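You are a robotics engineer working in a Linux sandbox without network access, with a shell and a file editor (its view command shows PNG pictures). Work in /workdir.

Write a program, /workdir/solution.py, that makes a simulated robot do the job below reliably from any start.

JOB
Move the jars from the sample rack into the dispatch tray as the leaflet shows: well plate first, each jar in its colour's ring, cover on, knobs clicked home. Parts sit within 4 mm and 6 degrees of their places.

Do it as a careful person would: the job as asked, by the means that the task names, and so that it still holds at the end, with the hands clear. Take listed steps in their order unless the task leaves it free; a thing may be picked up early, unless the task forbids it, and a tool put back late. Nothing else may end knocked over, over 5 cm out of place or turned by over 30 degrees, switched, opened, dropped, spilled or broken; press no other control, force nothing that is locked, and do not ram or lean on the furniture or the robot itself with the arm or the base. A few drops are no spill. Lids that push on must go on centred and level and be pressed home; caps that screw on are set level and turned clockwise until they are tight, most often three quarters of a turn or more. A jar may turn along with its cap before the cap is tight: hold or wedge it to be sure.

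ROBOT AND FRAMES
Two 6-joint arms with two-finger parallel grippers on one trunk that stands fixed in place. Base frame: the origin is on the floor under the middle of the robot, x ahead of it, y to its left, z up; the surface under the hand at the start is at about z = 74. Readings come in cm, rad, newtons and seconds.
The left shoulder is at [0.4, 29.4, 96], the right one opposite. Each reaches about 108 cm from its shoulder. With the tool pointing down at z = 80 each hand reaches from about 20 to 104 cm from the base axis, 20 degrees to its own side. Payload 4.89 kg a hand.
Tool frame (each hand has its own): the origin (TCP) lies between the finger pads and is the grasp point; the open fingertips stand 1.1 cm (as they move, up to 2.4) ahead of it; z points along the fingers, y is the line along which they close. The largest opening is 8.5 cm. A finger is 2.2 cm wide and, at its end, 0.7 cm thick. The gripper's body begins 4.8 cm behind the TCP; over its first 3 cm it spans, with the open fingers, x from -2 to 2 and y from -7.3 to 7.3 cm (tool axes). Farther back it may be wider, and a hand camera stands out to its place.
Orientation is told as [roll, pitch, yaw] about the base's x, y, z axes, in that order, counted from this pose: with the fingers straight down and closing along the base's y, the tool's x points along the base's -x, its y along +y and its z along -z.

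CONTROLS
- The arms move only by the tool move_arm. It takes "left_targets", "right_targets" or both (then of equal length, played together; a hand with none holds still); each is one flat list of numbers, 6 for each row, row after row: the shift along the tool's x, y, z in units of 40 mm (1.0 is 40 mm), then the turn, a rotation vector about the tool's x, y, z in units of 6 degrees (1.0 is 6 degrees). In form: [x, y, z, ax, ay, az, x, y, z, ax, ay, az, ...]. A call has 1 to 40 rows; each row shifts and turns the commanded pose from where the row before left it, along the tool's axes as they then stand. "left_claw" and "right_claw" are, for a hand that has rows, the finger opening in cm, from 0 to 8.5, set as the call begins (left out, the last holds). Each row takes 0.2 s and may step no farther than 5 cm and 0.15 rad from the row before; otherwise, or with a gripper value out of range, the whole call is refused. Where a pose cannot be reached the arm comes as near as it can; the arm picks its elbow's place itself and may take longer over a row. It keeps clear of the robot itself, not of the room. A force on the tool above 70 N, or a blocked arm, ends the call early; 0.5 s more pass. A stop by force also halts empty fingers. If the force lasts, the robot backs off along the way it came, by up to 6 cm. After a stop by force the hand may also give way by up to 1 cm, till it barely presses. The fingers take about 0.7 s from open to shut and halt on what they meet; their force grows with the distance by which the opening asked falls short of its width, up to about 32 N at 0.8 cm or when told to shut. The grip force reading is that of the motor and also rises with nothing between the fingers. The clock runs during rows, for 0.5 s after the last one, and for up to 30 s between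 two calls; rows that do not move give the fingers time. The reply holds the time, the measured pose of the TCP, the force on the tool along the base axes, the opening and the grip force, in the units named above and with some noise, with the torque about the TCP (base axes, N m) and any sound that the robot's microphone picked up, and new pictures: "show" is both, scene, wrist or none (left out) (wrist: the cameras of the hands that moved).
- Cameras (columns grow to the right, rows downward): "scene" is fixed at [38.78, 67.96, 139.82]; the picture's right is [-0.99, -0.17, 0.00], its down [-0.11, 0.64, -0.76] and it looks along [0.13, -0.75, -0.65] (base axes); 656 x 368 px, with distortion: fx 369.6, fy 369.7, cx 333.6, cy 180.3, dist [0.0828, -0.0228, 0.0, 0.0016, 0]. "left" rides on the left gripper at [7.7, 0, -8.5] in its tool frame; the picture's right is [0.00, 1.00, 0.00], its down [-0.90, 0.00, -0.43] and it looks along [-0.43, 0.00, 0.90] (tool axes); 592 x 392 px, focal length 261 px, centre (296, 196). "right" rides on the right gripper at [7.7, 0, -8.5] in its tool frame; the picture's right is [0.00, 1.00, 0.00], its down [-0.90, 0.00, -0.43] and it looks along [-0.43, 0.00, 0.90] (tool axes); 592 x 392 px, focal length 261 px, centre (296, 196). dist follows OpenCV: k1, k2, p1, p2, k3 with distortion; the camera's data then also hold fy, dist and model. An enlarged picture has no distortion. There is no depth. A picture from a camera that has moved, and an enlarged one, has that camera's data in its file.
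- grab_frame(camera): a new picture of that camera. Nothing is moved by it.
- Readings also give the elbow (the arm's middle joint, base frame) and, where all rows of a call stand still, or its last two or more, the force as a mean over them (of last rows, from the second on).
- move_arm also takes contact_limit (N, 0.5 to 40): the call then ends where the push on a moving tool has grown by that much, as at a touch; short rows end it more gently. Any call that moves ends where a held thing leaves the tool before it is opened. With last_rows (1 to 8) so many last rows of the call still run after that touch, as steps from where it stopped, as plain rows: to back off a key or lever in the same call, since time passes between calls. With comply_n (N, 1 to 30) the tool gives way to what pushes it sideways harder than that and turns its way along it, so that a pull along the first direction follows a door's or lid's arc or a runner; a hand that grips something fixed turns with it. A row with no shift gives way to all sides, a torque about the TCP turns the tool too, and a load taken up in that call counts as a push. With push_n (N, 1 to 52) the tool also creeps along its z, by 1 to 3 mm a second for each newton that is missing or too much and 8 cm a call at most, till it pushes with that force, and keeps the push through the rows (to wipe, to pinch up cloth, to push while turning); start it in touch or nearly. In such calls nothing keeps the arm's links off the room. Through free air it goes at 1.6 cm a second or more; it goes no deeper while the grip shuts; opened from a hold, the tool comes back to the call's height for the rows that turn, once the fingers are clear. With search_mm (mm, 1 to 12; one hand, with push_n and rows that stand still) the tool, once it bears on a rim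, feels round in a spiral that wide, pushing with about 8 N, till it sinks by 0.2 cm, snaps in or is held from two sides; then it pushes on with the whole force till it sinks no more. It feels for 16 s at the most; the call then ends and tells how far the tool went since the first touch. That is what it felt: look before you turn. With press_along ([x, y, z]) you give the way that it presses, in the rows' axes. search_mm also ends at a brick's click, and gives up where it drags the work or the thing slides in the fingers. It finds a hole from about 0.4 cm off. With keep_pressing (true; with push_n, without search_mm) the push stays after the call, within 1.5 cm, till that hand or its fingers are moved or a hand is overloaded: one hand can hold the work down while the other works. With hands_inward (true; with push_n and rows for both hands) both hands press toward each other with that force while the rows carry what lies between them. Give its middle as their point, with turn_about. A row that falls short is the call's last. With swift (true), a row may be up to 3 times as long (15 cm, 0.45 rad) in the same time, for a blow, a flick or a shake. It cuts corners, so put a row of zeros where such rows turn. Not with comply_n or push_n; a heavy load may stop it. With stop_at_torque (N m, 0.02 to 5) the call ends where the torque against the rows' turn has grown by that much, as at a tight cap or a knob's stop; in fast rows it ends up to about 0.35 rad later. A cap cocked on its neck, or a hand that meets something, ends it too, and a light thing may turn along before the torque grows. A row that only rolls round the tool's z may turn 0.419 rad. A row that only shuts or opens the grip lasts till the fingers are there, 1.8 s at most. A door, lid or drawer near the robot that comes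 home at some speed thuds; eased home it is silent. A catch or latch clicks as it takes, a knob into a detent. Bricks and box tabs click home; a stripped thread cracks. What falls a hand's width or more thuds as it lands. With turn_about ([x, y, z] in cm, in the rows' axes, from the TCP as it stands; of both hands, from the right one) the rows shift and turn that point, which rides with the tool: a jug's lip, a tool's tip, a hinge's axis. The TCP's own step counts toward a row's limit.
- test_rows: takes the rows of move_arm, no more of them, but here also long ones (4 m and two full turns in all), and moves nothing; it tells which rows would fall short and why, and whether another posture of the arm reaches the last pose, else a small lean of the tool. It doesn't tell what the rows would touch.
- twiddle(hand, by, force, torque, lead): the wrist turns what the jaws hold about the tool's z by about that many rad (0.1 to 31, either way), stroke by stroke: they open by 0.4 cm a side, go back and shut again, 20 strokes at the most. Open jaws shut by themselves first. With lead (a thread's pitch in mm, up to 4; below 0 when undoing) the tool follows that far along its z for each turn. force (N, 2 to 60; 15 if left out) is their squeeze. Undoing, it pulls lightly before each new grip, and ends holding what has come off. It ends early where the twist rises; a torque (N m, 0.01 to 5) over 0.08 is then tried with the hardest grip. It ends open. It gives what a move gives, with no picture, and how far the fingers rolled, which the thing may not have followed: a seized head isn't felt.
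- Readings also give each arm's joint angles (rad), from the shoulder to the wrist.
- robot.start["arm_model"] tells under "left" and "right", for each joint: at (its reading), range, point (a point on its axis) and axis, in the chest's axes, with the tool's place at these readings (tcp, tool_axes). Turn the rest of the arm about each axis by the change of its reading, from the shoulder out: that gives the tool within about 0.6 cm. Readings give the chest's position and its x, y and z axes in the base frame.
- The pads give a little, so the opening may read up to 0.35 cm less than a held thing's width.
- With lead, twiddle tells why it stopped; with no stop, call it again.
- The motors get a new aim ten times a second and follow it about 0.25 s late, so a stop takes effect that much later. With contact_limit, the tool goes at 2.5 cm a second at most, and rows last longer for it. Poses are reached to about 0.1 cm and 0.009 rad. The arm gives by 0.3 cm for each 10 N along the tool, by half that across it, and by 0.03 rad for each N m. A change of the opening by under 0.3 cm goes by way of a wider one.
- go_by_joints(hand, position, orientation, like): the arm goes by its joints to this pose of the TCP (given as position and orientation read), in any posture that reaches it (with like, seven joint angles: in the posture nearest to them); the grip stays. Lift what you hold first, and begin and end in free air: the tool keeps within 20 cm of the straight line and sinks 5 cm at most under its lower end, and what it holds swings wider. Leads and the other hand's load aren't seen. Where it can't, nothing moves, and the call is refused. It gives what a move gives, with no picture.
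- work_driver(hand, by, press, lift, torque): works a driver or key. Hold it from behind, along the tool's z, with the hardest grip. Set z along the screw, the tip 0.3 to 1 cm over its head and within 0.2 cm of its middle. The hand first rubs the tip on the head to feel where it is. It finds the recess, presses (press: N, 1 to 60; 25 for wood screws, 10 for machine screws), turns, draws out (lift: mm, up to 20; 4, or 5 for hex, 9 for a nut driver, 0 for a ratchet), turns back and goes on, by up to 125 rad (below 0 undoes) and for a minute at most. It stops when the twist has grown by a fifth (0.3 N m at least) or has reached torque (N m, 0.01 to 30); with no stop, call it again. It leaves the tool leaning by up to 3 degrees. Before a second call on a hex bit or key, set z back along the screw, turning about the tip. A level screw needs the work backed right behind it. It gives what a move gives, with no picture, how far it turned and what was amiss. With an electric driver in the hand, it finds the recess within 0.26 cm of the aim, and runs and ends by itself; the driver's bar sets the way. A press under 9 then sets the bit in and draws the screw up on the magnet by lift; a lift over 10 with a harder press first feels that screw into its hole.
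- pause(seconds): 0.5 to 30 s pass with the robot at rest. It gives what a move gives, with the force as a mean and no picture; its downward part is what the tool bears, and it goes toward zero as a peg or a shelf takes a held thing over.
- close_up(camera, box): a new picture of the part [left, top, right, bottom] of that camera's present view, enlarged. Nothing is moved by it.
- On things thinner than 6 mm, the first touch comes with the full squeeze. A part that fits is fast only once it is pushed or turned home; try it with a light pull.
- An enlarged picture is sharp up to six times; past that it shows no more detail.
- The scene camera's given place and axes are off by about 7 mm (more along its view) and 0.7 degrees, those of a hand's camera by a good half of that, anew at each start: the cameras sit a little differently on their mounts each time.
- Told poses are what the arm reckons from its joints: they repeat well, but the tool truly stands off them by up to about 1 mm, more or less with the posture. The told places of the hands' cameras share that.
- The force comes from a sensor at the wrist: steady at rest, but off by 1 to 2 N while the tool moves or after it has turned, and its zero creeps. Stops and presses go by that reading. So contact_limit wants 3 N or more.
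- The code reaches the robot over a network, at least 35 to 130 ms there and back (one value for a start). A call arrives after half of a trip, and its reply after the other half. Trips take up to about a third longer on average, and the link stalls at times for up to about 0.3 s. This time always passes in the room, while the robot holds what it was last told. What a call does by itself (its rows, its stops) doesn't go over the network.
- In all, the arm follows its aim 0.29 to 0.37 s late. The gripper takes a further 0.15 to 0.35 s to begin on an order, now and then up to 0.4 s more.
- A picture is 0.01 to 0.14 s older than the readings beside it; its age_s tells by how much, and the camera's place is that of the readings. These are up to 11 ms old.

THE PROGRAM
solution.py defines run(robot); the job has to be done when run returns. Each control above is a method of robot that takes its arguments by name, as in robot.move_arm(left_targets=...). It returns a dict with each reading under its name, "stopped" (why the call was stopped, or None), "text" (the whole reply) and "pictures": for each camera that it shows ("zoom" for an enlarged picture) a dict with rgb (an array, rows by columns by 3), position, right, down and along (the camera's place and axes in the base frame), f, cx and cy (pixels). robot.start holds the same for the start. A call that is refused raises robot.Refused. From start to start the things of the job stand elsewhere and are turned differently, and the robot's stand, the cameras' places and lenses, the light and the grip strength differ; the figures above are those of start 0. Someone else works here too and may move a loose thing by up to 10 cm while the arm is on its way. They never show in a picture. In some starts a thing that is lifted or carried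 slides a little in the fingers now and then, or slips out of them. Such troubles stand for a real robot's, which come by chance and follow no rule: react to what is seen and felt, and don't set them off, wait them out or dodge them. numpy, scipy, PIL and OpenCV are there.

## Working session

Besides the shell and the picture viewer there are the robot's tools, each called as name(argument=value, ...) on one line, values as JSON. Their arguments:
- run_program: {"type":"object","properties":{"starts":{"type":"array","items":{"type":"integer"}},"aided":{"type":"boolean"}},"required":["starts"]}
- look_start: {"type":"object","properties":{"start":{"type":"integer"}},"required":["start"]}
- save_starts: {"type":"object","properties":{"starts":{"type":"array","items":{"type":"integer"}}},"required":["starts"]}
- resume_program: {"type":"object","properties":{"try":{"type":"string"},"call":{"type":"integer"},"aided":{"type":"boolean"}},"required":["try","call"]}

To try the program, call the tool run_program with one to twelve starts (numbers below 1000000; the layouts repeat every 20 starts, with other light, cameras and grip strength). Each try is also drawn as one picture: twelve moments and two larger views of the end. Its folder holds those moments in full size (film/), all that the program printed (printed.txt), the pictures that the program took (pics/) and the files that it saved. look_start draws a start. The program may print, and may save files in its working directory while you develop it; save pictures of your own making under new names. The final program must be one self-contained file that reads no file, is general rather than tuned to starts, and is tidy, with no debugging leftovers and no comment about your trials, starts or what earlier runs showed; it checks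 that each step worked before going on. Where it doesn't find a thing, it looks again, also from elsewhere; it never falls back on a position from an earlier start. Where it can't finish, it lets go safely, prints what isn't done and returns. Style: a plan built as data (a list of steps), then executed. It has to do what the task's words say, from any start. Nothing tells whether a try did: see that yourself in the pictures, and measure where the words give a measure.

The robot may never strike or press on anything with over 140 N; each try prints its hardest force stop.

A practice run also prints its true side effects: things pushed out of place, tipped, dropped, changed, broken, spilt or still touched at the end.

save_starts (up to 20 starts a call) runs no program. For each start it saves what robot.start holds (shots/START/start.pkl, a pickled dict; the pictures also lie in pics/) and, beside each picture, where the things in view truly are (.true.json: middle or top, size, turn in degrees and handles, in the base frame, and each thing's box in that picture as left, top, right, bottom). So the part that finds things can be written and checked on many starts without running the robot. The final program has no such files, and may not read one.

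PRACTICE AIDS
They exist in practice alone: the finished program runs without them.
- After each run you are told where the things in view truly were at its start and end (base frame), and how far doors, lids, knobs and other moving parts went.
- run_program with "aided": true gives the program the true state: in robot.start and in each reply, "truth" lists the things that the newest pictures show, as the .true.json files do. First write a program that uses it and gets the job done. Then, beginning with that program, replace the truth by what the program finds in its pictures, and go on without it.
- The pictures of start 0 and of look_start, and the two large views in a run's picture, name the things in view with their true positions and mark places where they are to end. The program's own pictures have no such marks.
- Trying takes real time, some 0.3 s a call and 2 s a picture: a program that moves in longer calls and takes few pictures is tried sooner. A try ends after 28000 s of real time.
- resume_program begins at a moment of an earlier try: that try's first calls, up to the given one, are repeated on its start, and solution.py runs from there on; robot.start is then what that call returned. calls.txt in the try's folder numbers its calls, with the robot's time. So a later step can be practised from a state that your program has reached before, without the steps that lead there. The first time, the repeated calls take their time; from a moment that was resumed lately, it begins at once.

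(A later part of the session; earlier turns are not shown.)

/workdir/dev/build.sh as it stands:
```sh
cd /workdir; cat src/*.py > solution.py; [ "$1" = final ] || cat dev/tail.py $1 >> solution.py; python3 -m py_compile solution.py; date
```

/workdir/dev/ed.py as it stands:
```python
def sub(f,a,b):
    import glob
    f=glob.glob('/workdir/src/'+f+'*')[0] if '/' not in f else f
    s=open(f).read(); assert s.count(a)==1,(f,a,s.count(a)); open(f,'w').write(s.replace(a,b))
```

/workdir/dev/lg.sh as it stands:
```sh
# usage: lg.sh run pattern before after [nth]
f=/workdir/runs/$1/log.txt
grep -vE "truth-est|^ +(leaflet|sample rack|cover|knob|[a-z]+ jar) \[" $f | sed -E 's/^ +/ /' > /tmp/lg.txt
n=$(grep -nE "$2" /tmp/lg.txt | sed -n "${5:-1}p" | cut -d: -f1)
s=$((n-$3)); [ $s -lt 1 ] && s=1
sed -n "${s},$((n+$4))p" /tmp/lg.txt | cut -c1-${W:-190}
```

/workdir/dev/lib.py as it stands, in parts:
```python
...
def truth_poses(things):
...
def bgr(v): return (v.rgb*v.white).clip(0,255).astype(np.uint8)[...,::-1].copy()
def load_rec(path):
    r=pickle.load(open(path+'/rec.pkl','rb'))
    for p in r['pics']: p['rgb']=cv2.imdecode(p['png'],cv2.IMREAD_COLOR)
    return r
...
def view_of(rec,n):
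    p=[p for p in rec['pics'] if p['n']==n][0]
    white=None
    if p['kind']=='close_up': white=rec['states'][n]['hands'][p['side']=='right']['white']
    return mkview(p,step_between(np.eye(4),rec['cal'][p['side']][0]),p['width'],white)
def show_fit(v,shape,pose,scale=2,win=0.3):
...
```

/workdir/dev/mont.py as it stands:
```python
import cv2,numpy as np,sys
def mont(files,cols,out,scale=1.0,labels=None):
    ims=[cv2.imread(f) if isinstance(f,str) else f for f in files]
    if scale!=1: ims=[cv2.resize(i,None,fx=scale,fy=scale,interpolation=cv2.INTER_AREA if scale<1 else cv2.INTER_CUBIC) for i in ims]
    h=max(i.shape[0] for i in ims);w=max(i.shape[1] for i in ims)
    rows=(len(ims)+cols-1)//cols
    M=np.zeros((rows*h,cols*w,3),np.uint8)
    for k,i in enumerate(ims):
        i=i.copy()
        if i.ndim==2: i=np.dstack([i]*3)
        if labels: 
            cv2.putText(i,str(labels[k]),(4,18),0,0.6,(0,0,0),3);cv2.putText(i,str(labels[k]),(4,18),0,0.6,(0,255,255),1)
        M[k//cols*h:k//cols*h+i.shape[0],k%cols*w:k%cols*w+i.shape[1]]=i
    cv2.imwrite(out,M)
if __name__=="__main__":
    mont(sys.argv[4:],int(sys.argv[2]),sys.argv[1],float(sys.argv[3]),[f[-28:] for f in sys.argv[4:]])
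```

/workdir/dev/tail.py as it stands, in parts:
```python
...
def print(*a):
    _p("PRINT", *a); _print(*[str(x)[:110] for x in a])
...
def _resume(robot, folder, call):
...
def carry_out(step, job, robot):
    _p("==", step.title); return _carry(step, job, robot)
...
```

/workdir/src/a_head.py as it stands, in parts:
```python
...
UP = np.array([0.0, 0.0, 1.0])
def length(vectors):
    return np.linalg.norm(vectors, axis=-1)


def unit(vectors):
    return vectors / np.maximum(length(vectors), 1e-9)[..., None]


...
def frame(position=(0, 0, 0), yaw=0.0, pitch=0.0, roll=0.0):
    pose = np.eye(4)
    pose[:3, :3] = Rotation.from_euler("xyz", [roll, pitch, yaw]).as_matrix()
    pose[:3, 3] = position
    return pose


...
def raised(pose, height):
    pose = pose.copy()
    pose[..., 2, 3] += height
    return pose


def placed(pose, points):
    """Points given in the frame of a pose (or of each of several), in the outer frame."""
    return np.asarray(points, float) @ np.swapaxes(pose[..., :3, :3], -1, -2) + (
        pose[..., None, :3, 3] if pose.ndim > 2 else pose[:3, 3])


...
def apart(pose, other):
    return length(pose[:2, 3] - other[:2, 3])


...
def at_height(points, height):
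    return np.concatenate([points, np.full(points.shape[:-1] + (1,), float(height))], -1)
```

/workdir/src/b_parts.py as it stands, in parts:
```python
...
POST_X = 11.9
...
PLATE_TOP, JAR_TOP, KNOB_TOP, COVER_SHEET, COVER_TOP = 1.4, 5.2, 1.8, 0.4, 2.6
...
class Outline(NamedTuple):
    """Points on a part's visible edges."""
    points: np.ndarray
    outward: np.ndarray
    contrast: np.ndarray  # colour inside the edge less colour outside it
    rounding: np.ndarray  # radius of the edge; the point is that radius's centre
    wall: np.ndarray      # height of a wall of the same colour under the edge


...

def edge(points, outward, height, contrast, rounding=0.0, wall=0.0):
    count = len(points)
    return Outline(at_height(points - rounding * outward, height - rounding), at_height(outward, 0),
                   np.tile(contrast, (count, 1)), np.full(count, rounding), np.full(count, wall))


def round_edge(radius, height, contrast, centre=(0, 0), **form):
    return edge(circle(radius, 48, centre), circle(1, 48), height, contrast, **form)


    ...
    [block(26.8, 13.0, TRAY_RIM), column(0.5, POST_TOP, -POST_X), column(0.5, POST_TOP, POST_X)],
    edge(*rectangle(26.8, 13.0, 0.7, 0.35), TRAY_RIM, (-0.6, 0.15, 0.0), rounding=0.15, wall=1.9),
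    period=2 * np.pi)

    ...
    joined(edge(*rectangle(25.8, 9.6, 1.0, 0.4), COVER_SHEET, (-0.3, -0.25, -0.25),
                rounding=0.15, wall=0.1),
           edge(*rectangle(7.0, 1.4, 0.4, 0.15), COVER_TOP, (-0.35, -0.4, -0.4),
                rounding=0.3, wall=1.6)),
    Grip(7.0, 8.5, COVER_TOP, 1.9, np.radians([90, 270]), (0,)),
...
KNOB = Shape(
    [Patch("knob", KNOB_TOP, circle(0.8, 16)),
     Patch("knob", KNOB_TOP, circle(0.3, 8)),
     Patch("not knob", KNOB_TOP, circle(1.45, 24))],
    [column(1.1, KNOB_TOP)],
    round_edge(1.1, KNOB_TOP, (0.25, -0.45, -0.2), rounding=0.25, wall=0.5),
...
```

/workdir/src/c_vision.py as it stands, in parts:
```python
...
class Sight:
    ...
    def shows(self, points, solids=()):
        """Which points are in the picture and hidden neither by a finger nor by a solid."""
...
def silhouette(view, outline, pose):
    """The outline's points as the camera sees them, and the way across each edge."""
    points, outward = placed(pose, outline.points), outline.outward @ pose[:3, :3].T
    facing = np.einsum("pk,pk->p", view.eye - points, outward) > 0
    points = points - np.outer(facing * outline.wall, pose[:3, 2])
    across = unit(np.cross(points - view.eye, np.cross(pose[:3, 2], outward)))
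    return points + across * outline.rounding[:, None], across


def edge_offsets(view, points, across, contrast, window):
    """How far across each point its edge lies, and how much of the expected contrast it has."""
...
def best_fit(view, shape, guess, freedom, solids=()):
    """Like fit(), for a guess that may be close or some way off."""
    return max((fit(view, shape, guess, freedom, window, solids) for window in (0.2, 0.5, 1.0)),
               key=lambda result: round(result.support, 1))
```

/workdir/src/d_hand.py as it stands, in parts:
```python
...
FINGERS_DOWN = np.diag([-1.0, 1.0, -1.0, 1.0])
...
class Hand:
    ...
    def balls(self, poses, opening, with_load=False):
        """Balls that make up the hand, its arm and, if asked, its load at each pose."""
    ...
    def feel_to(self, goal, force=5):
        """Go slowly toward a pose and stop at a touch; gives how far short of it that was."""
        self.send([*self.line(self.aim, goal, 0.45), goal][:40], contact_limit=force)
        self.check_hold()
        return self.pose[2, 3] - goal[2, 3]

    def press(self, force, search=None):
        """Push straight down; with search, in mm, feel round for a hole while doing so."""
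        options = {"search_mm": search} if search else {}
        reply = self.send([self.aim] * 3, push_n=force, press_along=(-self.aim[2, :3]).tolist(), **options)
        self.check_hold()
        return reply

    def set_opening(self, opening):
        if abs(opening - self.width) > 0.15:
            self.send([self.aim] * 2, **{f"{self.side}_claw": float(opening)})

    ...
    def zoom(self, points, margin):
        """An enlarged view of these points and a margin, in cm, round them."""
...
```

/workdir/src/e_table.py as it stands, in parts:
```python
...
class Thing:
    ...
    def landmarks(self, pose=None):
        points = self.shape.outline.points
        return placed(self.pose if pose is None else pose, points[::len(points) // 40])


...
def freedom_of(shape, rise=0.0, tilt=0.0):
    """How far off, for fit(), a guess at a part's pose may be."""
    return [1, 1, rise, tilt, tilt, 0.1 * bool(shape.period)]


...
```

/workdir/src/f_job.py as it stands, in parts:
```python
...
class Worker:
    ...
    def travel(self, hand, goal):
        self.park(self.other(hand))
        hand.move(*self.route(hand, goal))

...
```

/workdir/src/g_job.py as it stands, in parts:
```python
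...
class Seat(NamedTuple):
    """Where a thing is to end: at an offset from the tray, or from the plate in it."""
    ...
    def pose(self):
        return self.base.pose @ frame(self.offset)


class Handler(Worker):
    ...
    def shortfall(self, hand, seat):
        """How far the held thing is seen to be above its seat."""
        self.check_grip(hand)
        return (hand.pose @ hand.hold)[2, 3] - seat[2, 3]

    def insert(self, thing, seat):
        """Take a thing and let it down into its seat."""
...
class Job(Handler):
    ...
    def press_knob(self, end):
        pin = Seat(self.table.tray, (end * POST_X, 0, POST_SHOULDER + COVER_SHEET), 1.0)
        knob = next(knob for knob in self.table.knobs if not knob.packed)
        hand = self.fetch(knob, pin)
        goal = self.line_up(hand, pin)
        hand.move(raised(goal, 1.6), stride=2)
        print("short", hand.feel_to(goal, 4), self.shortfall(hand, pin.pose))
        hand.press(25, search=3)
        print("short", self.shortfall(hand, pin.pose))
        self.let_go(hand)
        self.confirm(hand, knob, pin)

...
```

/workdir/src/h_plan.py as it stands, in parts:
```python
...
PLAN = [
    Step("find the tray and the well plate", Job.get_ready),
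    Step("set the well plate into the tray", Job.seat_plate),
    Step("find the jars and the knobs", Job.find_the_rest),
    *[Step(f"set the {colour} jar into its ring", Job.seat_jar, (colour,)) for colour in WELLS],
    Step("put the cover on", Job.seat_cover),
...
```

```bash
cd /workdir; W=230 bash dev/lg.sh 013_start8 "> line_up" 0 150
```

```text
 > line_up (left)
 #214 t439.2 left 13  [52.65, 19.11, 85.62] [0.0, 0.009, -0.01] F [0.3, 0.4, -1.2] w 6.99 43.9  
 TRUE jar cover [52.6, 19.1, 84.5] yaw -91.0 tilt 0 in tool [ 0.04 -0.01  1.12]
 fit view#215 Fit([52.62 19.14 -0.00 | r-0.0 p0.0 y-90.4] sup 0.87 shown 0.74 doubt 0.021) moved [-0.02   0.065 -0.    -0.     0.     0.   ]
 > check_grip (left)
 bestfit view#216 Fit([52.62 18.97 9.20 | r0.2 p0.2 y89.2] sup 0.82 shown 0.84 doubt 0.070) moved [-0.172 -0.091 -0.05  -0.001  0.001  0.001]
 hold [0.094 0.018 2.365] [ 0.007  0.001 -1.   ] width 6.99
 < line_up  -> [52.73 19.12 8.26 | r0.1 p0.4 y-0.1]
 #217 t440.9 left 4  [52.73, 19.15, 84.18] [0.0, 0.009, -0.002] F [-0.1, 0.0, -1.1] w 6.99 44.2  
 TRUE jar cover [52.7, 19.2, 83.1] yaw -90.0 tilt 0 in tool [0.02 0.05 1.08]
 #218 t442.2 left 6 {'contact_limit': 6} [52.75, 19.17, 83.54] [0.0, 0.009, -0.002] F [0.4, 0.1, -1.8] w 6.99 43.9 STOP stopped in row 4 (left hand): the force on the tool changed by as much as was asked 
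 TRUE jar cover [52.7, 19.2, 82.4] yaw -90.0 tilt 0 in tool [0.04 0.03 1.14]
 #219 t445.4 left 3 {'push_n': 8, 'search_mm': 4} [52.68, 19.29, 82.28] [0.0, 0.004, -0.002] F [0.6, -0.4, 0.6] w 6.99 43.8 STOP stopped in row 3 (left hand): it sank and bears again, or is held from two sides ['the left tool went
 TRUE green powder jar [55.3, 11.6, 77.3] yaw -79.0 tilt 0 in tool [-2.66 -7.68  4.97]
 TRUE jar cover [52.6, 19.3, 81.2] yaw -90.0 tilt 0 in tool [0.08 0.01 1.08]
 > shortfall (left,[52.62 19.14 5.90 | r-0.0 p0.0 y-90.4])
 > check_grip (left)
 bestfit view#220 Fit([52.65 19.16 5.87 | r-0.2 p0.2 y89.6] sup 0.85 shown 0.82 doubt 0.087) moved [-0.146 -0.078 -0.043 -0.     0.002  0.001]
 hold [0.093 0.031 2.366] [ 0.007  0.002 -1.   ] width 6.99
 < shortfall  -> 0.01
 > let_go (left)
 #221 t447.0 left 2 {'left_claw': 8.5} [52.68, 19.29, 82.28] [0.0, 0.004, -0.002] F [0.6, -0.1, 0.1] w 8.53 0.1  
 #222 t449.1 left 7  [52.68, 19.28, 87.27] [0.0, 0.004, -0.002] F [-0.1, 0.1, -0.6] w 8.53 0.1  
 > confirm (left,cover)
 > locate_tray (left)
 > look_at (left,dispatch tray)
 #223 t450.9 left 5  [54.39, 19.41, 91.6] [0.0, 0.0, -0.002] F [0.0, 0.0, -0.5] w 8.53 0.0  
 < look_at  -> view#224
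 bestfit view#224 Fit([52.58 19.12 -0.00 | r-0.0 p0.0 y-90.5] sup 0.91 shown 0.96 doubt 0.025) moved [ 0.019 -0.038  0.     0.    -0.    -0.   ]
 bestfit view#224 Fit([52.52 19.24 0.70 | r-0.0 p-0.0 y-90.4] sup 0.67 shown 0.64 doubt 0.021) moved [-0.014  0.059  0.    -0.    -0.     0.   ]
 < locate_tray  -> view#224
 bestfit view#224 Fit([52.66 19.11 5.90 | r-0.0 p0.0 y89.6] sup 0.90 shown 1.00 doubt 0.018) moved [-0.215 -0.088  0.    -0.     0.     0.001]
 fit view#224 Fit([52.58 19.12 -0.00 | r0.0 p0.0 y-90.5] sup 0.91 shown 0.96 doubt 0.023) moved [ 0. -0.  0.  0. -0. -0.]
== click the first knob home
> fetch (knob)
 < grasp_for (left,knob) -> ([30.23 3.46 2.73 | r0.0 p0.0 y-30.0],0.01)
 < grasp_for (right,knob) -> ([30.23 3.46 2.73 | r0.0 p0.0 y95.0],0.03)
 > pick (left,knob)
 #225 t453.5 left 2 {'left_claw': 3.6} [54.39, 19.4, 91.6] [0.0, 0.0, -0.002] F [-0.2, -0.3, -0.4] w 3.6 0.1  
 > approach (left,knob)
 < grasp_for (left,knob) -> ([30.23 3.46 2.73 | r0.0 p0.0 y-30.0],0.01)
 #226 t457.0 left 13  [30.28, 3.44, 83.43] [-0.001, -0.004, -0.523] F [0.4, -1.5, -0.6] w 3.6 0.0  
 > take_stock ((view#227),(knob))
 < take_stock  -> (knob)
 bestfit view#228 Fit([30.59 3.25 -0.49 | r0.0 p0.0 y0.0] sup 0.92 shown 1.00 doubt 0.086) moved [ 0.233 -0.142 -0.492  0.     0.    -0.   ]
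 < grasp_for (left,knob) -> ([30.59 3.25 2.23 | r-0.0 p0.0 y-30.0],0.01)
 #229 t459.7 left 6  [30.61, 3.22, 78.25] [-0.002, 0.0, -0.524] F [0.4, -1.7, -0.4] w 3.6 0.1  
 < approach  -> [30.59 3.25 2.23 | r-0.0 p0.0 y-30.0]
 #230 t461.6 left 6 {'contact_limit': 5} [30.61, 3.22, 76.27] [-0.002, 0.0, -0.524] F [0.0, 0.0, -0.3] w 3.6 0.1  
 #231 t463.2 left 2 {'left_claw': 1.0000000000000002} [30.6, 3.21, 76.36] [0.0, 0.0, -0.524] F [-0.7, 1.4, 5.8] w 2.15 40.9  
 TRUE press knob [30.2, 3.4, 74.9] yaw 131.0 tilt 0 in tool [ 0.44 -0.04  1.46]
 #232 t464.9 left 5  [30.61, 3.21, 78.68] [-0.002, 0.0, -0.524] F [0.1, 0.0, -1.1] w 2.15 40.5  
 TRUE press knob [30.2, 3.4, 77.2] yaw 131.0 tilt 0 in tool [ 0.45 -0.04  1.48]
 > check_grip (left)
 bestfit view#233 Fit([29.42 3.82 3.42 | r-0.4 p-0.3 y0.0] sup 0.79 shown 0.81 doubt 0.105) moved [-1.162  0.596  1.597 -0.005 -0.006 -0.   ]
 hold [1.496 0.038 1.225] [ 0.008  0.    -1.   ] width 2.15
 > set_down (left)
 #234 t466.8 left 4  [31.28, 2.8, 78.14] [0.002, 0.007, -0.524] F [-0.6, -0.2, -0.2] w 2.15 40.3  
 TRUE press knob [30.9, 3.0, 76.7] yaw 131.0 tilt 0 in tool [ 0.42 -0.02  1.44]
 #235 t468.7 left 9 {'contact_limit': 4} [31.31, 2.79, 76.4] [0.002, 0.007, -0.524] F [1.2, 0.1, 0.6] w 2.15 40.2 STOP stopped in row 7 (left hand): the force on the tool changed by as much as was asked 
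 TRUE press knob [30.9, 3.0, 74.9] yaw 131.0 tilt 0 in tool [ 0.45 -0.03  1.5 ]
 > let_go (left)
 #236 t470.2 left 2 {'left_claw': 3.6} [31.3, 2.79, 76.4] [0.002, 0.007, -0.524] F [0.9, 0.1, 0.1] w 3.65 0.1  
 #237 t472.2 left 7  [31.29, 2.8, 81.35] [0.002, 0.007, -0.524] F [0.7, 0.0, -1.0] w 3.65 0.1  
 < grasp_for (left,knob) -> ([30.03 3.58 3.91 | r0.0 p0.0 y-30.1],0.01)
 < grasp_for (right,knob) -> ([30.03 3.58 3.91 | r0.0 p0.0 y94.9],0.04)
 > pick (left,knob)
 > approach (left,knob)
 < grasp_for (left,knob) -> ([30.03 3.58 3.91 | r0.0 p0.0 y-30.1],0.01)
 #238 t474.8 left 4  [29.99, 3.54, 83.5] [-0.002, 0.0, -0.523] F [0.8, 0.2, -1.1] w 3.65 0.0  
 > take_stock ((view#239),(knob))
 < take_stock  -> ()
 > find (left,knob)
 > look_at (left,knob,(30))
 #240 t477.4 left 8  [30.28, 3.31, 97.05] [-0.002, 0.0, -0.523] F [0.7, 0.0, -1.2] w 3.65 0.0  
 < look_at  -> view#241
 > take_stock ((view#241),(knob),())
 < take_stock  -> (knob)
 < grasp_for (left,knob) -> ([30.93 2.87 2.73 | r0.0 p0.0 y-30.0],0.01)
 #242 t480.6 left 8  [30.94, 2.84, 83.48] [-0.002, 0.0, -0.523] F [0.3, 0.2, 0.5] w 3.65 0.1  
 > take_stock ((view#243),(knob))
 < take_stock  -> (knob)
 bestfit view#244 Fit([31.15 2.73 -0.47 | r0.0 p0.0 y0.0] sup 0.94 shown 1.00 doubt 0.083) moved [ 0.227 -0.135 -0.474  0.     0.     0.   ]
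 < grasp_for (left,knob) -> ([31.15 2.73 2.25 | r-0.0 p0.0 y-30.0],0.01)
 #245 t483.4 left 6  [31.11, 2.74, 78.25] [-0.002, 0.0, -0.523] F [0.7, 0.2, -0.1] w 3.65 0.1  
 TRUE press knob [30.8, -3.1, 74.9] yaw 131.0 tilt 0 in tool [-2.65 -5.21  3.36]
 < approach  -> [31.15 2.73 2.25 | r-0.0 p0.0 y-30.0]
 #246 t485.3 left 6 {'contact_limit': 5} [31.14, 2.7, 76.25] [-0.002, 0.0, -0.523] F [0.3, -0.7, 1.0] w 3.65 0.1  
 #247 t487.0 left 2 {'left_claw': 1.0000000000000002} [31.11, 2.72, 76.37] [-0.002, 0.0, -0.523] F [-0.9, 0.8, 3.8] w 1.04 0.3  
 ! pick the fingers did not close on the knob
! fetch the fingers did not close on the knob
PRINT While trying to click the first knob home: the fingers did not close on the knob.
> fetch (knob)
 < grasp_for (left,knob) -> ([31.15 2.73 2.25 | r-0.0 p0.0 y-30.0],0.01)
 < grasp_for (right,knob) -> ([31.15 2.73 2.25 | r0.0 p-0.0 y95.0],0.04)
 > pick (left,knob)
 #248 t489.8 left 2 {'left_claw': 3.6} [31.11, 2.72, 76.38] [-0.002, 0.0, -0.523] F [-0.2, 0.1, -0.3] w 3.65 0.1  
 > approach (left,knob)
 < grasp_for (left,knob) -> ([31.15 2.73 2.25 | r-0.0 p0.0 y-30.0],0.01)
 #249 t491.9 left 5  [31.13, 2.71, 83.47] [-0.002, 0.0, -0.523] F [0.1, 0.2, -0.8] w 3.65 0.1  
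 > take_stock ((view#250),(knob))
 < take_stock  -> ()
 > find (left,knob)
 > look_at (left,knob,(30))
 #251 t494.7 left 8  [31.43, 2.45, 97.02] [-0.002, 0.0, -0.523] F [0.0, 0.0, -0.6] w 3.65 0.1  
 < look_at  -> view#252
 > take_stock ((view#252),(knob),())
 < take_stock  -> (knob)
 < grasp_for (left,knob) -> ([30.84 -3.26 2.73 | r0.0 p0.0 y-35.0],0.01)
 #253 t498.0 left 8  [30.81, -3.23, 83.49] [0.003, 0.002, -0.614] F [0.1, 0.2, -0.4] w 3.65 0.1  
 > take_stock ((view#254),(knob))
 < take_stock  -> (knob)
 bestfit view#255 Fit([31.08 -3.45 -0.51 | r0.0 p0.0 y0.0] sup 0.90 shown 1.00 doubt 0.083) moved [ 0.236 -0.163 -0.506  0.     0.    -0.   ]
 < grasp_for (left,knob) -> ([31.08 -3.45 2.22 | r0.0 p0.0 y-35.0],0.01)
 #256 t500.7 left 6  [31.07, -3.42, 78.21] [0.003, 0.002, -0.614] F [-0.1, -0.4, -0.1] w 3.65 0.0  
 < approach  -> [31.08 -3.45 2.22 | r0.0 p0.0 y-35.0]
 #257 t502.7 left 6 {'contact_limit': 5} [31.07, -3.44, 76.26] [0.003, 0.002, -0.614] F [0.3, 0.2, 0.4] w 3.65 0.0 STOP stopped in row 6 (left hand): the force on the tool changed by as much as was asked 
 #258 t504.4 left 2 {'left_claw': 1.0000000000000002} [31.06, -3.47, 76.36] [0.003, 0.002, -0.614] F [-0.6, -0.3, 2.7] w 2.15 41.7  
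 TRUE press knob [30.7, -3.2, 74.9] yaw 132.0 tilt 0 in tool [0.45 0.01 1.46]
 #259 t506.0 left 5  [31.05, -3.44, 78.77] [0.003, 0.002, -0.614] F [0.4, 0.1, -1.0] w 2.15 41.4  
 TRUE press knob [30.7, -3.2, 77.3] yaw 132.0 tilt 0 in tool [ 0.42 -0.01  1.47]
 > check_grip (left)
 bestfit view#260 Fit([29.89 -2.72 3.54 | r-0.2 p-0.4 y0.0] sup 0.70 shown 0.83 doubt 0.105) moved [-1.167  0.717  1.635 -0.003 -0.006 -0.   ]
 ! check_grip the knob is not seen in the fingers
 ! pick the knob is not seen in the fingers
! fetch the knob is not seen in the fingers
PRINT While trying to click the first knob home: the knob is not seen in the fingers.
```

```bash
cd /workdir && cat > /tmp/d.py <<'EOF'
import sys; sys.path.insert(0,'/workdir/dev')
from lib import *
ims=[]
rec=load_rec('runs/013_start8')
for n in (227,228,233,239):
    p=[p for p in rec['pics'] if p['n']==n][0]
    v=view_of(rec,n)
    T=min(truth_poses(p['truth'])['knob'],key=lambda T:apart(T,v.tool))
    ims.append(show_fit(v,KNOB,T,scale=1)[0])
cv2.imwrite('view/a.png',np.vstack([np.hstack(ims[:2]),np.hstack(ims[2:])]))
EOF
python3 /tmp/d.py
```

```text
(no output)
```

View /workdir/view/a.png

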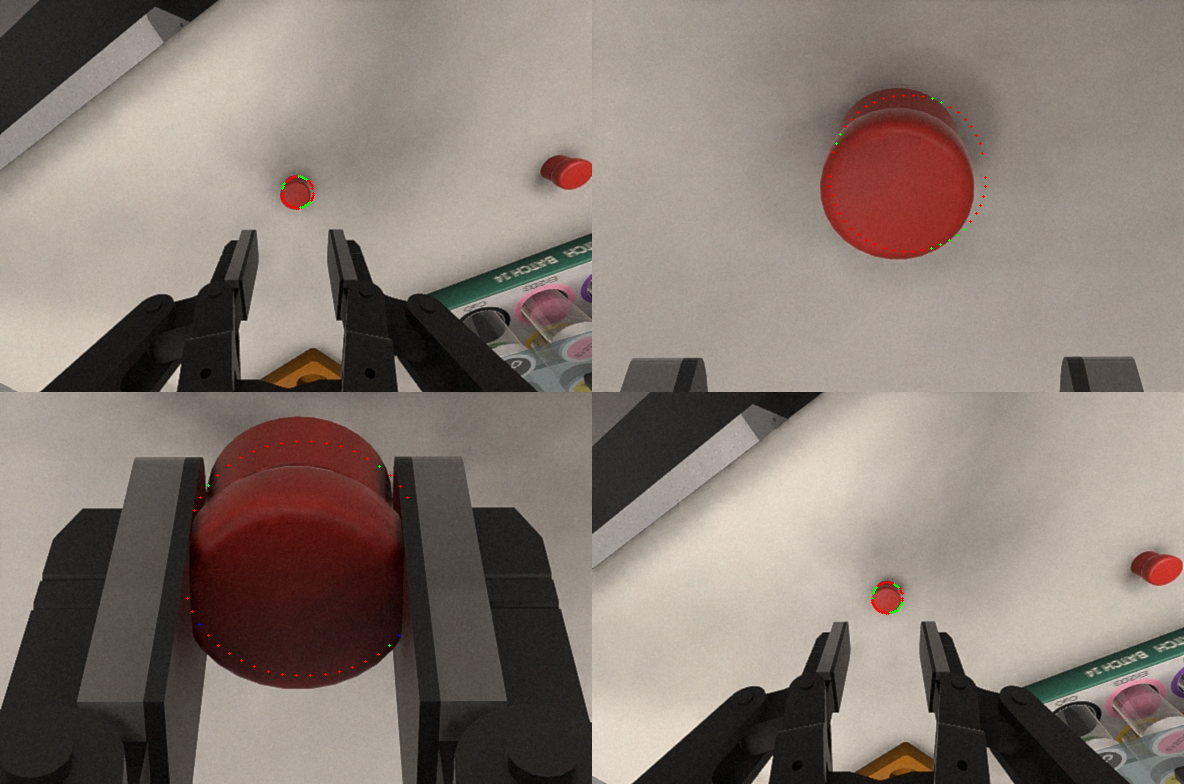

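```bash
cd /workdir && cat > /tmp/d.py <<'EOF'
import sys; sys.path.insert(0,'/workdir/dev')
from lib import *
rec=load_rec('runs/013_start8')
data=[]
for n in (228,244,255,233,260):
    p=[p for p in rec['pics'] if p['n']==n][0]
    v=view_of(rec,n)
    T=min(truth_poses(p['truth'])['knob'],key=lambda T:apart(T,v.tool))
    if p['held']: T[2,3]=v.tool[2,3]-2.37
    else: T[2,3]=0
    sh=KNOB._replace(outline=round_edge(1.1,KNOB_TOP,(0.25,-0.45,-0.2),rounding=0.25,wall=1.3))
    r=best_fit(v,sh,T,freedom_of(KNOB))
    r2=best_fit(v,sh,T,freedom_of(KNOB,1))
    print(n,r.support,r.pose[:3,3]-T[:3,3],r2.support,r2.pose[:3,3]-T[:3,3])
    pts,ac=silhouette(v,sh.outline,r.pose); off,st=edge_offsets(v,pts,ac,sh.outline.contrast,0.15)
    ok=v.shows(pts)&(st>0.12)
    data.append((v,r.pose,(pts+ac*off[:,None])[ok],ac[ok]))
    if n in (228,233): print(off.round(2),st.round(1))
def res(x):
    out=[]
    rh,ro,rf,rof=x[:4]
    for i,(v,T,P,A) in enumerate(data):
        c=T[:3,3]+[*x[4+2*i:6+2*i],0]
        h=length(A[:,:2])
        s1=(rh-ro)*h+(1.8-ro)*A[:,2]+ro; s2=(rf-rof)*h+rof*A[:,2]+rof
        out.append(((P-c)*A).sum(1)-np.maximum(s1,s2))
    return np.concatenate(out)
s=least_squares(res,np.r_[1.1,.25,1,0.05,np.zeros(10)],loss='soft_l1',f_scale=0.01)
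print(s.x,np.abs(s.fun).mean())
EOF
python3 /tmp/d.py
```

```text
228 0.7083333333333334 [ 0.064 -0.217 -0.   ] 0.8333333333333334 [ 0.255 -0.332 -0.437]
[-0.04 -0.04 -0.04 -0.04 -0.04 -0.04 -0.05 -0.06 -0.07 -0.08 -0.09 -0.11 -0.17 -0.13 -0.   -0.   -0.01 -0.01 -0.02 -0.02 -0.02 -0.03 -0.02 -0.03 -0.02 -0.03
 -0.03 -0.03 -0.03 -0.02 -0.03 -0.02 -0.02 -0.02 -0.02 -0.01 -0.01 -0.01 -0.   -0.   -0.14 -0.19 -0.11 -0.09 -0.08 -0.07 -0.05 -0.05] [0.5 0.5 0.5 0.5 0.5 0.5 0.5 0.5 0.4 0.4 0.4 0.3 0.4 0.4 1.2 1.1 1.2 1.2 1.2 1.1 1.1 1.3 1.2 1.3 1.2 1.2 1.2 1.3 1.2 1.2 1.2 1.2 1.2 1.2 1.2 1.2 1.2 1.2 1.2
 1.1 0.4 0.3 0.3 0.4 0.5 0.6 0.5 0.5]
244 0.6875 [ 0.038 -0.143 -0.   ] 0.8333333333333334 [ 0.232 -0.259 -0.454]
255 0.6875 [ 0.067 -0.195 -0.   ] 0.8333333333333334 [ 0.257 -0.337 -0.471]
233 0.7631578947368421 [ 0.151 -0.165 -0.   ] 0.7894736842105263 [ 0.262 -0.231 -0.167]
[-0.01 -0.01 -0.01 -0.01 -0.01 -0.01 -0.02 -0.03 -0.04 -0.06 -0.08 -0.1  -0.14  0.14  0.14  0.18  0.05  0.1  -0.01 -0.01 -0.01 -0.02 -0.02 -0.02 -0.02 -0.02
 -0.02 -0.02 -0.02 -0.02 -0.02 -0.01 -0.01 -0.01 -0.02 -0.01 -0.03  0.18  0.14  0.12  0.11 -0.13 -0.1  -0.07 -0.05 -0.04 -0.03 -0.02] [1.  1.  1.  1.  0.9 0.9 0.8 0.7 0.9 0.9 0.9 1.  0.4 0.4 0.4 0.3 0.1 0.1 0.1 0.3 1.2 1.1 1.2 1.2 1.2 1.2 1.2 1.2 1.1 1.1 1.2 1.1 1.  1.  0.7 0.1 0.1 0.2 0.3
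 0.3 0.4 0.3 0.8 0.9 0.9 0.9 1.  1.1]
260 0.7435897435897436 [ 0.099 -0.181 -0.   ] 0.7948717948717948 [ 0.199 -0.261 -0.166]
[ 1.079  0.042  0.935  0.168 -0.084  0.051 -0.085  0.049 -0.079  0.054 -0.105  0.064 -0.105  0.065] 0.007346983732337319
```

```bash
cd /workdir && cat > /tmp/e1.py <<'EOF'
import sys; sys.path.insert(0,'dev')
from ed import sub
sub('b_','round_edge(1.1, KNOB_TOP, (0.25, -0.45, -0.2), rounding=0.25, wall=0.5),','round_edge(1.08, KNOB_TOP, (0.25, -0.45, -0.2), rounding=0.15, wall=1.2),')
EOF
python3 /tmp/e1.py
cat > dev/x1.py <<'EOF'
def _run(robot):
    job = _resume(robot, "012_start8", 202)
    carry_out(PLAN[11], job, robot)
    h = job.left; k = job.table.knobs[0]; h.set_opening(8.5)
    for yaw, pitch, back in ((-1.2, 0, 0), (-1.2, 0, 8), (1.94, 0, 0), (1.94, 0, 8), (0.3, 0, 0)):
        job.travel(h, frame(k.pose[:3, 3] + (5 if back else 7) * UP, yaw) @ frame((-back, 0, 0)) @ FINGERS_DOWN)
        h.zoom(k.landmarks(), 0.7)
    pin = Seat(job.table.tray, (POST_X, 0, 6.3), 1)
    for yaw, back in ((0, 6), (0, 0), (1.57, 0)):
        job.travel(h, frame(pin.pose[:3, 3] + 5 * UP, yaw) @ frame((-back, 0, 0)) @ FINGERS_DOWN)
        h.zoom(k.landmarks(pin.pose), 0.7)
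EOF
bash dev/build.sh dev/x1.py
```

```text
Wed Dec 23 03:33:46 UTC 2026
```

resume_program(try="012_start8", call=202, aided=true)

```text
start 8: the program ran to its end; ended at 483 s after 38 calls; force stops 0; side effects: none; picture: runs/014_start8/film.png
truly, at the start (base frame, cm): dispatch tray middle [52.4, 19.5, 77.6], turned -91.0 degrees; well plate middle [57.3, 41.0, 74.7], turned -2.0 degrees; red powder jar middle [35.3, -9.2, 76.6], turned 20.0 degrees; orange powder jar middle [40.1, 6.6, 76.6], turned 76.0 degrees; yellow powder jar middle [67.0, -2.3, 77.0], turned 15.0 degrees; green powder jar middle [48.1, -15.2, 76.6], turned -60.0 degrees; blue powder jar middle [68.4, -7.6, 77.0], turned -77.0 degrees; purple powder jar middle [61.7, -3.6, 77.0], turned -8.0 degrees; pink powder jar middle [78.6, -8.9, 76.6], turned 103.0 degrees; black powder jar middle [51.0, -6.4, 77.0], turned -54.0 degrees; jar cover middle [68.2, 19.7, 75.3], turned -91.0 degrees; press knob middle [30.3, 3.6, 74.9], turned 131.0 degrees; press knob middle [38.4, 20.7, 74.9], turned 95.0 degrees; sample rack middle [59.7, -7.0, 74.8], turned 14.0 degrees; teal t-shirt middle [56.9, -28.6, 78.6], its own corners (two of the hem, then the upper outer ends) [[66.7, -32.9, 74.2], [63.5, -31.0, 74.1], [66.5, -24.6, 77.1], [66.5, -26.1, 74.4]], the middle of its top edge [51.0, -26.5, 81.9], 12% lying open; leaflet middle [86.3, 21.0, 87.3], turned -85.0 degrees
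truly, at the end (base frame, cm): dispatch tray middle [52.6, 19.3, 77.6], turned -90.0 degrees; well plate middle [52.5, 19.4, 75.4], turned -90.0 degrees; red powder jar middle [55.3, 27.1, 77.3], turned 110.0 degrees; orange powder jar middle [55.3, 21.9, 77.3], turned 59.0 degrees; yellow powder jar middle [55.2, 16.7, 77.3], turned 41.0 degrees; green powder jar middle [55.3, 11.6, 77.3], turned -79.0 degrees; blue powder jar middle [49.8, 27.2, 77.3], turned 3.0 degrees; purple powder jar middle [49.8, 22.0, 77.3], turned -55.0 degrees; pink powder jar middle [49.8, 16.8, 77.3], turned 133.0 degrees; black powder jar middle [49.6, 11.6, 77.3], turned -34.0 degrees; jar cover middle [52.6, 19.2, 81.2], turned -91.0 degrees; press knob middle [30.3, 3.6, 74.9], turned 131.0 degrees; press knob middle [38.4, 20.7, 74.9], turned 95.0 degrees; sample rack middle [59.7, -7.0, 74.8], turned 14.0 degrees; leaflet middle [86.3, 21.0, 87.3], turned -85.0 degrees; teal t-shirt middle [56.9, -28.6, 78.6], its own corners (two of the hem, then the upper outer ends) [[66.7, -32.9, 74.2], [63.5, -31.0, 74.1], [66.5, -24.6, 77.1], [66.5, -26.1, 74.4]], the middle of its top edge [51.0, -26.5, 81.9], 12% lying open
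cpu 4 s, 15 pictures
```

```bash
cd /workdir && cat > /tmp/d.py <<'EOF'
import sys; sys.path.insert(0,'/workdir/dev')
from lib import *
rec=load_rec('runs/014_start8')
data=[];ims=[]
for p in [p for p in rec['pics'] if p['kind']=='close_up']:
    n=p['n'];v=view_of(rec,n)
    if len(ims)>=5: ims.append(bgr(v)); continue
    T=frame((30.3,3.5,0))
    r=best_fit(v,KNOB,T,freedom_of(KNOB))
    print(n,r.support,r.pose[:3,3])
    ims.append(show_fit(v,KNOB,r.pose,scale=1)[0])
    pts,ac=silhouette(v,KNOB.outline,r.pose); off,st=edge_offsets(v,pts,ac,KNOB.outline.contrast,0.15)
    ok=v.shows(pts)&(st>0.12)&(abs(off)<0.1)
    data.append((v,r.pose,(pts+ac*off[:,None])[ok],ac[ok]))
def res(x):
    out=[]
    rh,ro,rf,rof=x[:4]
    for i,(v,T,P,A) in enumerate(data):
        c=x[4:7]
        h=length(A[:,:2])
        s1=(rh-ro)*h+(1.8-ro)*A[:,2]+ro; s2=(rf-rof)*h+rof*A[:,2]+rof
        out.append(((P-c)*A).sum(1)-np.maximum(s1,s2))
    return np.concatenate(out)
s=least_squares(res,np.r_[1.1,.25,1,0.05,30.3,3.5,0],loss='soft_l1',f_scale=0.02)
print(s.x,np.abs(s.fun).mean())
ims=[cv2.resize(i[:,100:492],(392,392)) for i in ims]
cv2.imwrite('view/a.png',np.vstack([np.hstack(ims[:4]),np.hstack(ims[4:])]))
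EOF
python3 /tmp/d.py
```

```text
226 0.875 [30.358  3.398  0.   ]
228 0.5833333333333334 [30.364  3.379  0.   ]
230 0.875 [30.357  3.359  0.   ]
232 0.6041666666666666 [30.348  3.332  0.   ]
234 0.8541666666666666 [30.329  3.391  0.   ]
[ 1.096  0.269  0.955  0.048 30.352  3.379  0.038] 0.013165509912230991
```

View /workdir/view/a.png

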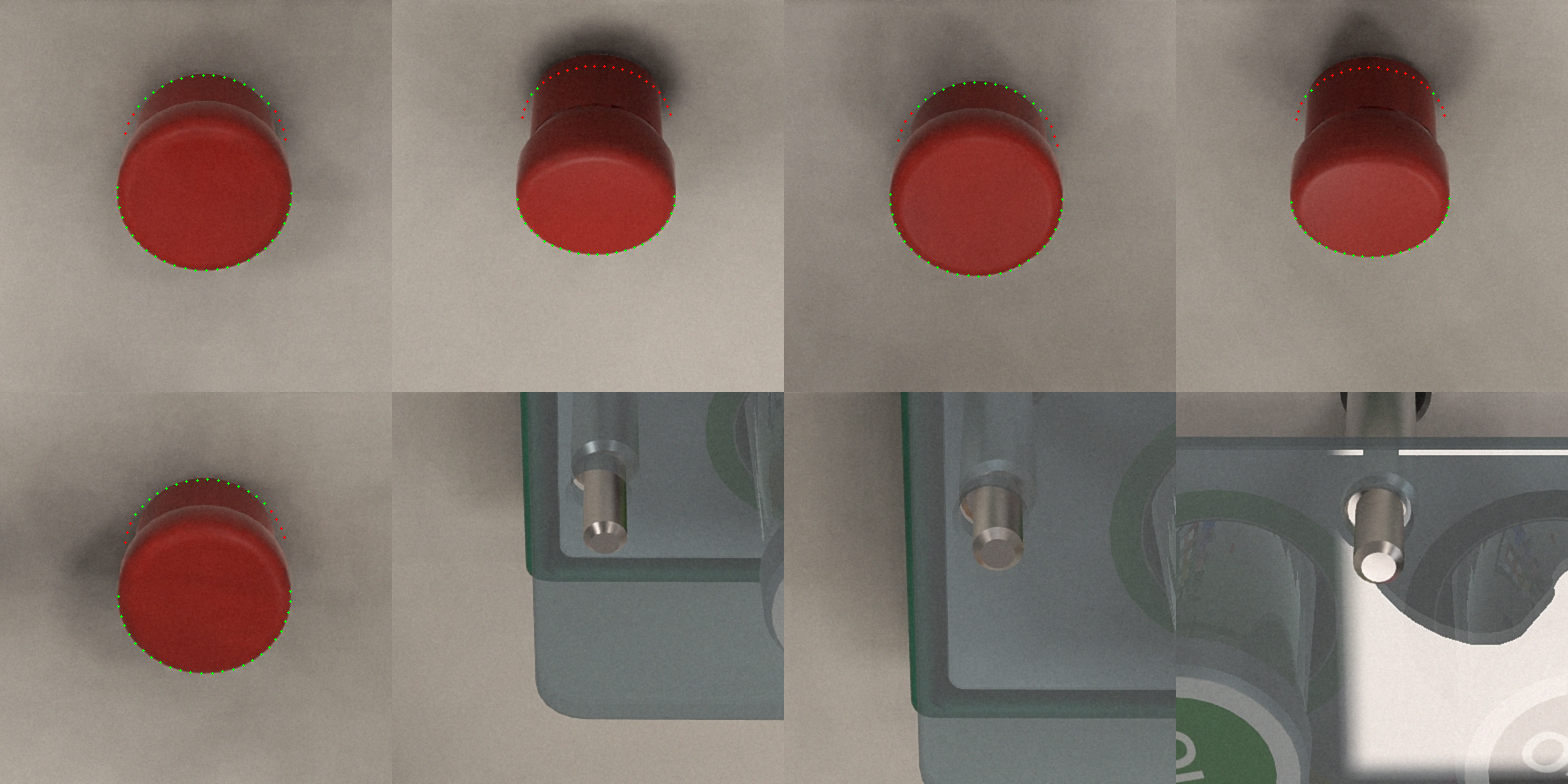

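```bash
cd /workdir && cat > /tmp/e1.py <<'EOF'
import sys; sys.path.insert(0,'dev')
from ed import sub
sub('b_','''    """Points on a part's visible edges."""
    points: np.ndarray
    outward: np.ndarray
    contrast: np.ndarray  # colour inside the edge less colour outside it
    rounding: np.ndarray  # radius of the edge; the point is that radius's centre
    wall: np.ndarray      # height of a wall of the same colour under the edge
''','''    """A part's visible edges, as balls (x, y, z, radius) that fill their rounding."""
    top: np.ndarray
    foot: np.ndarray      # of a wall of the same colour under the edge
    outward: np.ndarray
    contrast: np.ndarray  # colour inside the edge less colour outside it
''')
sub('b_','''def edge(points, outward, height, contrast, rounding=0.0, wall=0.0):
    count = len(points)
    return Outline(at_height(points - rounding * outward, height - rounding), at_height(outward, 0),
                   np.tile(contrast, (count, 1)), np.full(count, rounding), np.full(count, wall))
''','''def edge(points, outward, height, contrast, rounding=0.0, wall=None):
    """An outline; wall gives the height, the inset and the rounding of the foot of its wall."""
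    top = foot = at_height(at_height(points - rounding * outward, height - rounding), rounding)
    if wall:
        base, inset, radius = wall
        foot = at_height(at_height(points - (inset + radius) * outward, base + radius), radius)
    return Outline(top, foot, at_height(outward, 0), np.tile(contrast, (len(points), 1)))
''')
sub('b_','''TRAY_RIM, (-0.6, 0.15, 0.0), rounding=0.15, wall=1.9),''','''TRAY_RIM, (-0.6, 0.15, 0.0),
         rounding=0.15, wall=(0, 0, 0.15)),''')
sub('b_','rounding=0.15, wall=0.1)','rounding=0.15, wall=(0, 0, 0.15))')
sub('b_','rounding=0.3, wall=1.6)','rounding=0.3, wall=(COVER_SHEET, 0, 0.3))')
sub('b_','round_edge(1.08, KNOB_TOP, (0.25, -0.45, -0.2), rounding=0.15, wall=1.2),','round_edge(1.1, KNOB_TOP, (0.25, -0.45, -0.2), rounding=0.27, wall=(0, 0.15, 0.05)),')
sub('c_','''    points, outward = placed(pose, outline.points), outline.outward @ pose[:3, :3].T
    facing = np.einsum("pk,pk->p", view.eye - points, outward) > 0
    points = points - np.outer(facing * outline.wall, pose[:3, 2])
    across = unit(np.cross(points - view.eye, np.cross(pose[:3, 2], outward)))
    return points + across * outline.rounding[:, None], across
''','''    def grazed(balls):
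        centres = placed(pose, balls[:, :3])
        across = unit(np.cross(centres - view.eye, np.cross(UP, outline.outward) @ pose[:3, :3].T))
        return centres + across * balls[:, 3:], across

    top, foot = grazed(outline.top), grazed(outline.foot)
    return np.where(((foot[0] - top[0]) * top[1]).sum(1, keepdims=True) > 0, foot, top)
''')
sub('e_','points = self.shape.outline.points\n','points = self.shape.outline.top[:, :3]\n')
sub('g_','''        hand.press(25, search=3)
        print("short", self.shortfall(hand, pin.pose))
''','''        for force, search in ((8, 3), (15, None), (25, None), (35, None)):
            print(hand.press(force, search=search)["text"][-300:])
            print("short", self.shortfall(hand, pin.pose))
        print("pull", hand.feel_to(raised(hand.aim, 0.3), 3))
        hand.feel_to(raised(hand.aim, -0.3), 3)
''')
EOF
python3 /tmp/e1.py
cat > dev/x1.py <<'EOF'
def _run(robot):
    job = _resume(robot, "012_start8", 202)
    for step in PLAN[11:]:
        if not carry_out(step, job, robot): return
EOF
bash dev/build.sh dev/x1.py; python3 /tmp/d.py
```

```text
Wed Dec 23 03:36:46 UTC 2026
226 1.0 [30.365  3.374  0.   ]
228 0.9375 [30.378  3.327  0.   ]
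230 1.0 [30.349  3.383  0.   ]
232 0.9583333333333334 [30.333  3.39   0.   ]
234 1.0 [30.353  3.398  0.   ]
[ 1.098  0.281  0.945 -0.03  30.352  3.378  0.044] 0.009225653788060154
```

resume_program(try="012_start8", call=202, aided=true)

```text
start 8: the program ran to its end; ended at 564 s after 101 calls; force stops 0; side effects: none; picture: runs/015_start8/film.png
truly, at the start (base frame, cm): dispatch tray middle [52.4, 19.5, 77.6], turned -91.0 degrees; well plate middle [57.3, 41.0, 74.7], turned -2.0 degrees; red powder jar middle [35.3, -9.2, 76.6], turned 20.0 degrees; orange powder jar middle [40.1, 6.6, 76.6], turned 76.0 degrees; yellow powder jar middle [67.0, -2.3, 77.0], turned 15.0 degrees; green powder jar middle [48.1, -15.2, 76.6], turned -60.0 degrees; blue powder jar middle [68.4, -7.6, 77.0], turned -77.0 degrees; purple powder jar middle [61.7, -3.6, 77.0], turned -8.0 degrees; pink powder jar middle [78.6, -8.9, 76.6], turned 103.0 degrees; black powder jar middle [51.0, -6.4, 77.0], turned -54.0 degrees; jar cover middle [68.2, 19.7, 75.3], turned -91.0 degrees; press knob middle [30.3, 3.6, 74.9], turned 131.0 degrees; press knob middle [38.4, 20.7, 74.9], turned 95.0 degrees; sample rack middle [59.7, -7.0, 74.8], turned 14.0 degrees; teal t-shirt middle [56.9, -28.6, 78.6], its own corners (two of the hem, then the upper outer ends) [[66.7, -32.9, 74.2], [63.5, -31.0, 74.1], [66.5, -24.6, 77.1], [66.5, -26.1, 74.4]], the middle of its top edge [51.0, -26.5, 81.9], 12% lying open; leaflet middle [86.3, 21.0, 87.3], turned -85.0 degrees
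truly, at the end (base frame, cm): dispatch tray middle [52.7, 19.4, 77.6], turned -90.0 degrees; well plate middle [52.7, 19.5, 75.4], turned -90.0 degrees; red powder jar middle [55.4, 27.2, 77.3], turned 111.0 degrees; orange powder jar middle [55.5, 22.0, 77.3], turned 59.0 degrees; yellow powder jar middle [55.4, 16.8, 77.3], turned 41.0 degrees; green powder jar middle [55.5, 11.7, 77.3], turned -78.0 degrees; blue powder jar middle [49.9, 27.2, 77.3], turned 3.0 degrees; purple powder jar middle [50.0, 22.1, 77.3], turned -54.0 degrees; pink powder jar middle [50.0, 16.8, 77.3], turned 133.0 degrees; black powder jar middle [49.9, 11.6, 77.3], turned -34.0 degrees; jar cover middle [52.8, 19.3, 81.2], turned -90.0 degrees; press knob middle [52.8, 7.5, 81.2], turned 114.0 degrees; teal t-shirt middle [56.9, -28.6, 78.6], its own corners (two of the hem, then the upper outer ends) [[66.7, -32.9, 74.2], [63.5, -31.0, 74.1], [66.5, -24.6, 77.1], [66.5, -26.1, 74.4]], the middle of its top edge [51.0, -26.5, 81.9], 12% lying open
While trying to put the cover on: the cover has left the fingers.
While trying to click the first knob home: the fingers did not close on the knob.
short 0.8864487531836609 0.8905979301261979
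1]
the left tool went since the first touch: [-0.02, 0.03, -0.09]
chest position: [0.0, -0.0, 96.0]
chest axes
short 0.12711481383860157
pper_force: 0.2
right_joint angles: [-0.85, -0.457, 0.0, 2.075, 1.616, 1.571, -0.852]
right_elbow: [-5.8, -27.
short 0.12025424626519499
pper_force: 0.0
right_joint angles: [-0.85, -0.457, 0.0, 2.075, 1.616, 1.571, -0.852]
right_elbow: [-5.8, -27.
short 0.130342495337346
per_force: 0.2
right_joint angles: [-0.85, -0.457, 0.0, 2.075, 1.616, 1.571, -0.852]
right_elbow: [-5.8, -27.3
short 0.12760313000198487
pull -0.2899999999999956
short 0.8738135155746072 0.878780050949036

the left tool went since the first touch: [0.23, 0.14, -0.09]
chest position: [-0.01, -0.01, 96.0]
chest axes
short 0.1132475300804936
ght_gripper_force: 0.0
right_joint angles: [-0.85, -0.457, 0.0, 2.075, 1.616, 1.571, -0.852]
right_elbow: [-5.
short 0.10569652244496819
ght_gripper_force: 0.0
right_joint angles: [-0.85, -0.457, 0.0, 2.075, 1.616, 1.571, -0.852]
right_elbow: [-5.
short 0.11136112605491455
ght_gripper_force: 0.1
right_joint angles: [-0.85, -0.457, 0.0, 2.075, 1.616, 1.571, -0.852]
right_elbow: [-5.
short 0.10628114004978428
pull -0.3000000000000007
cpu 14 s, 37 pictures
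```

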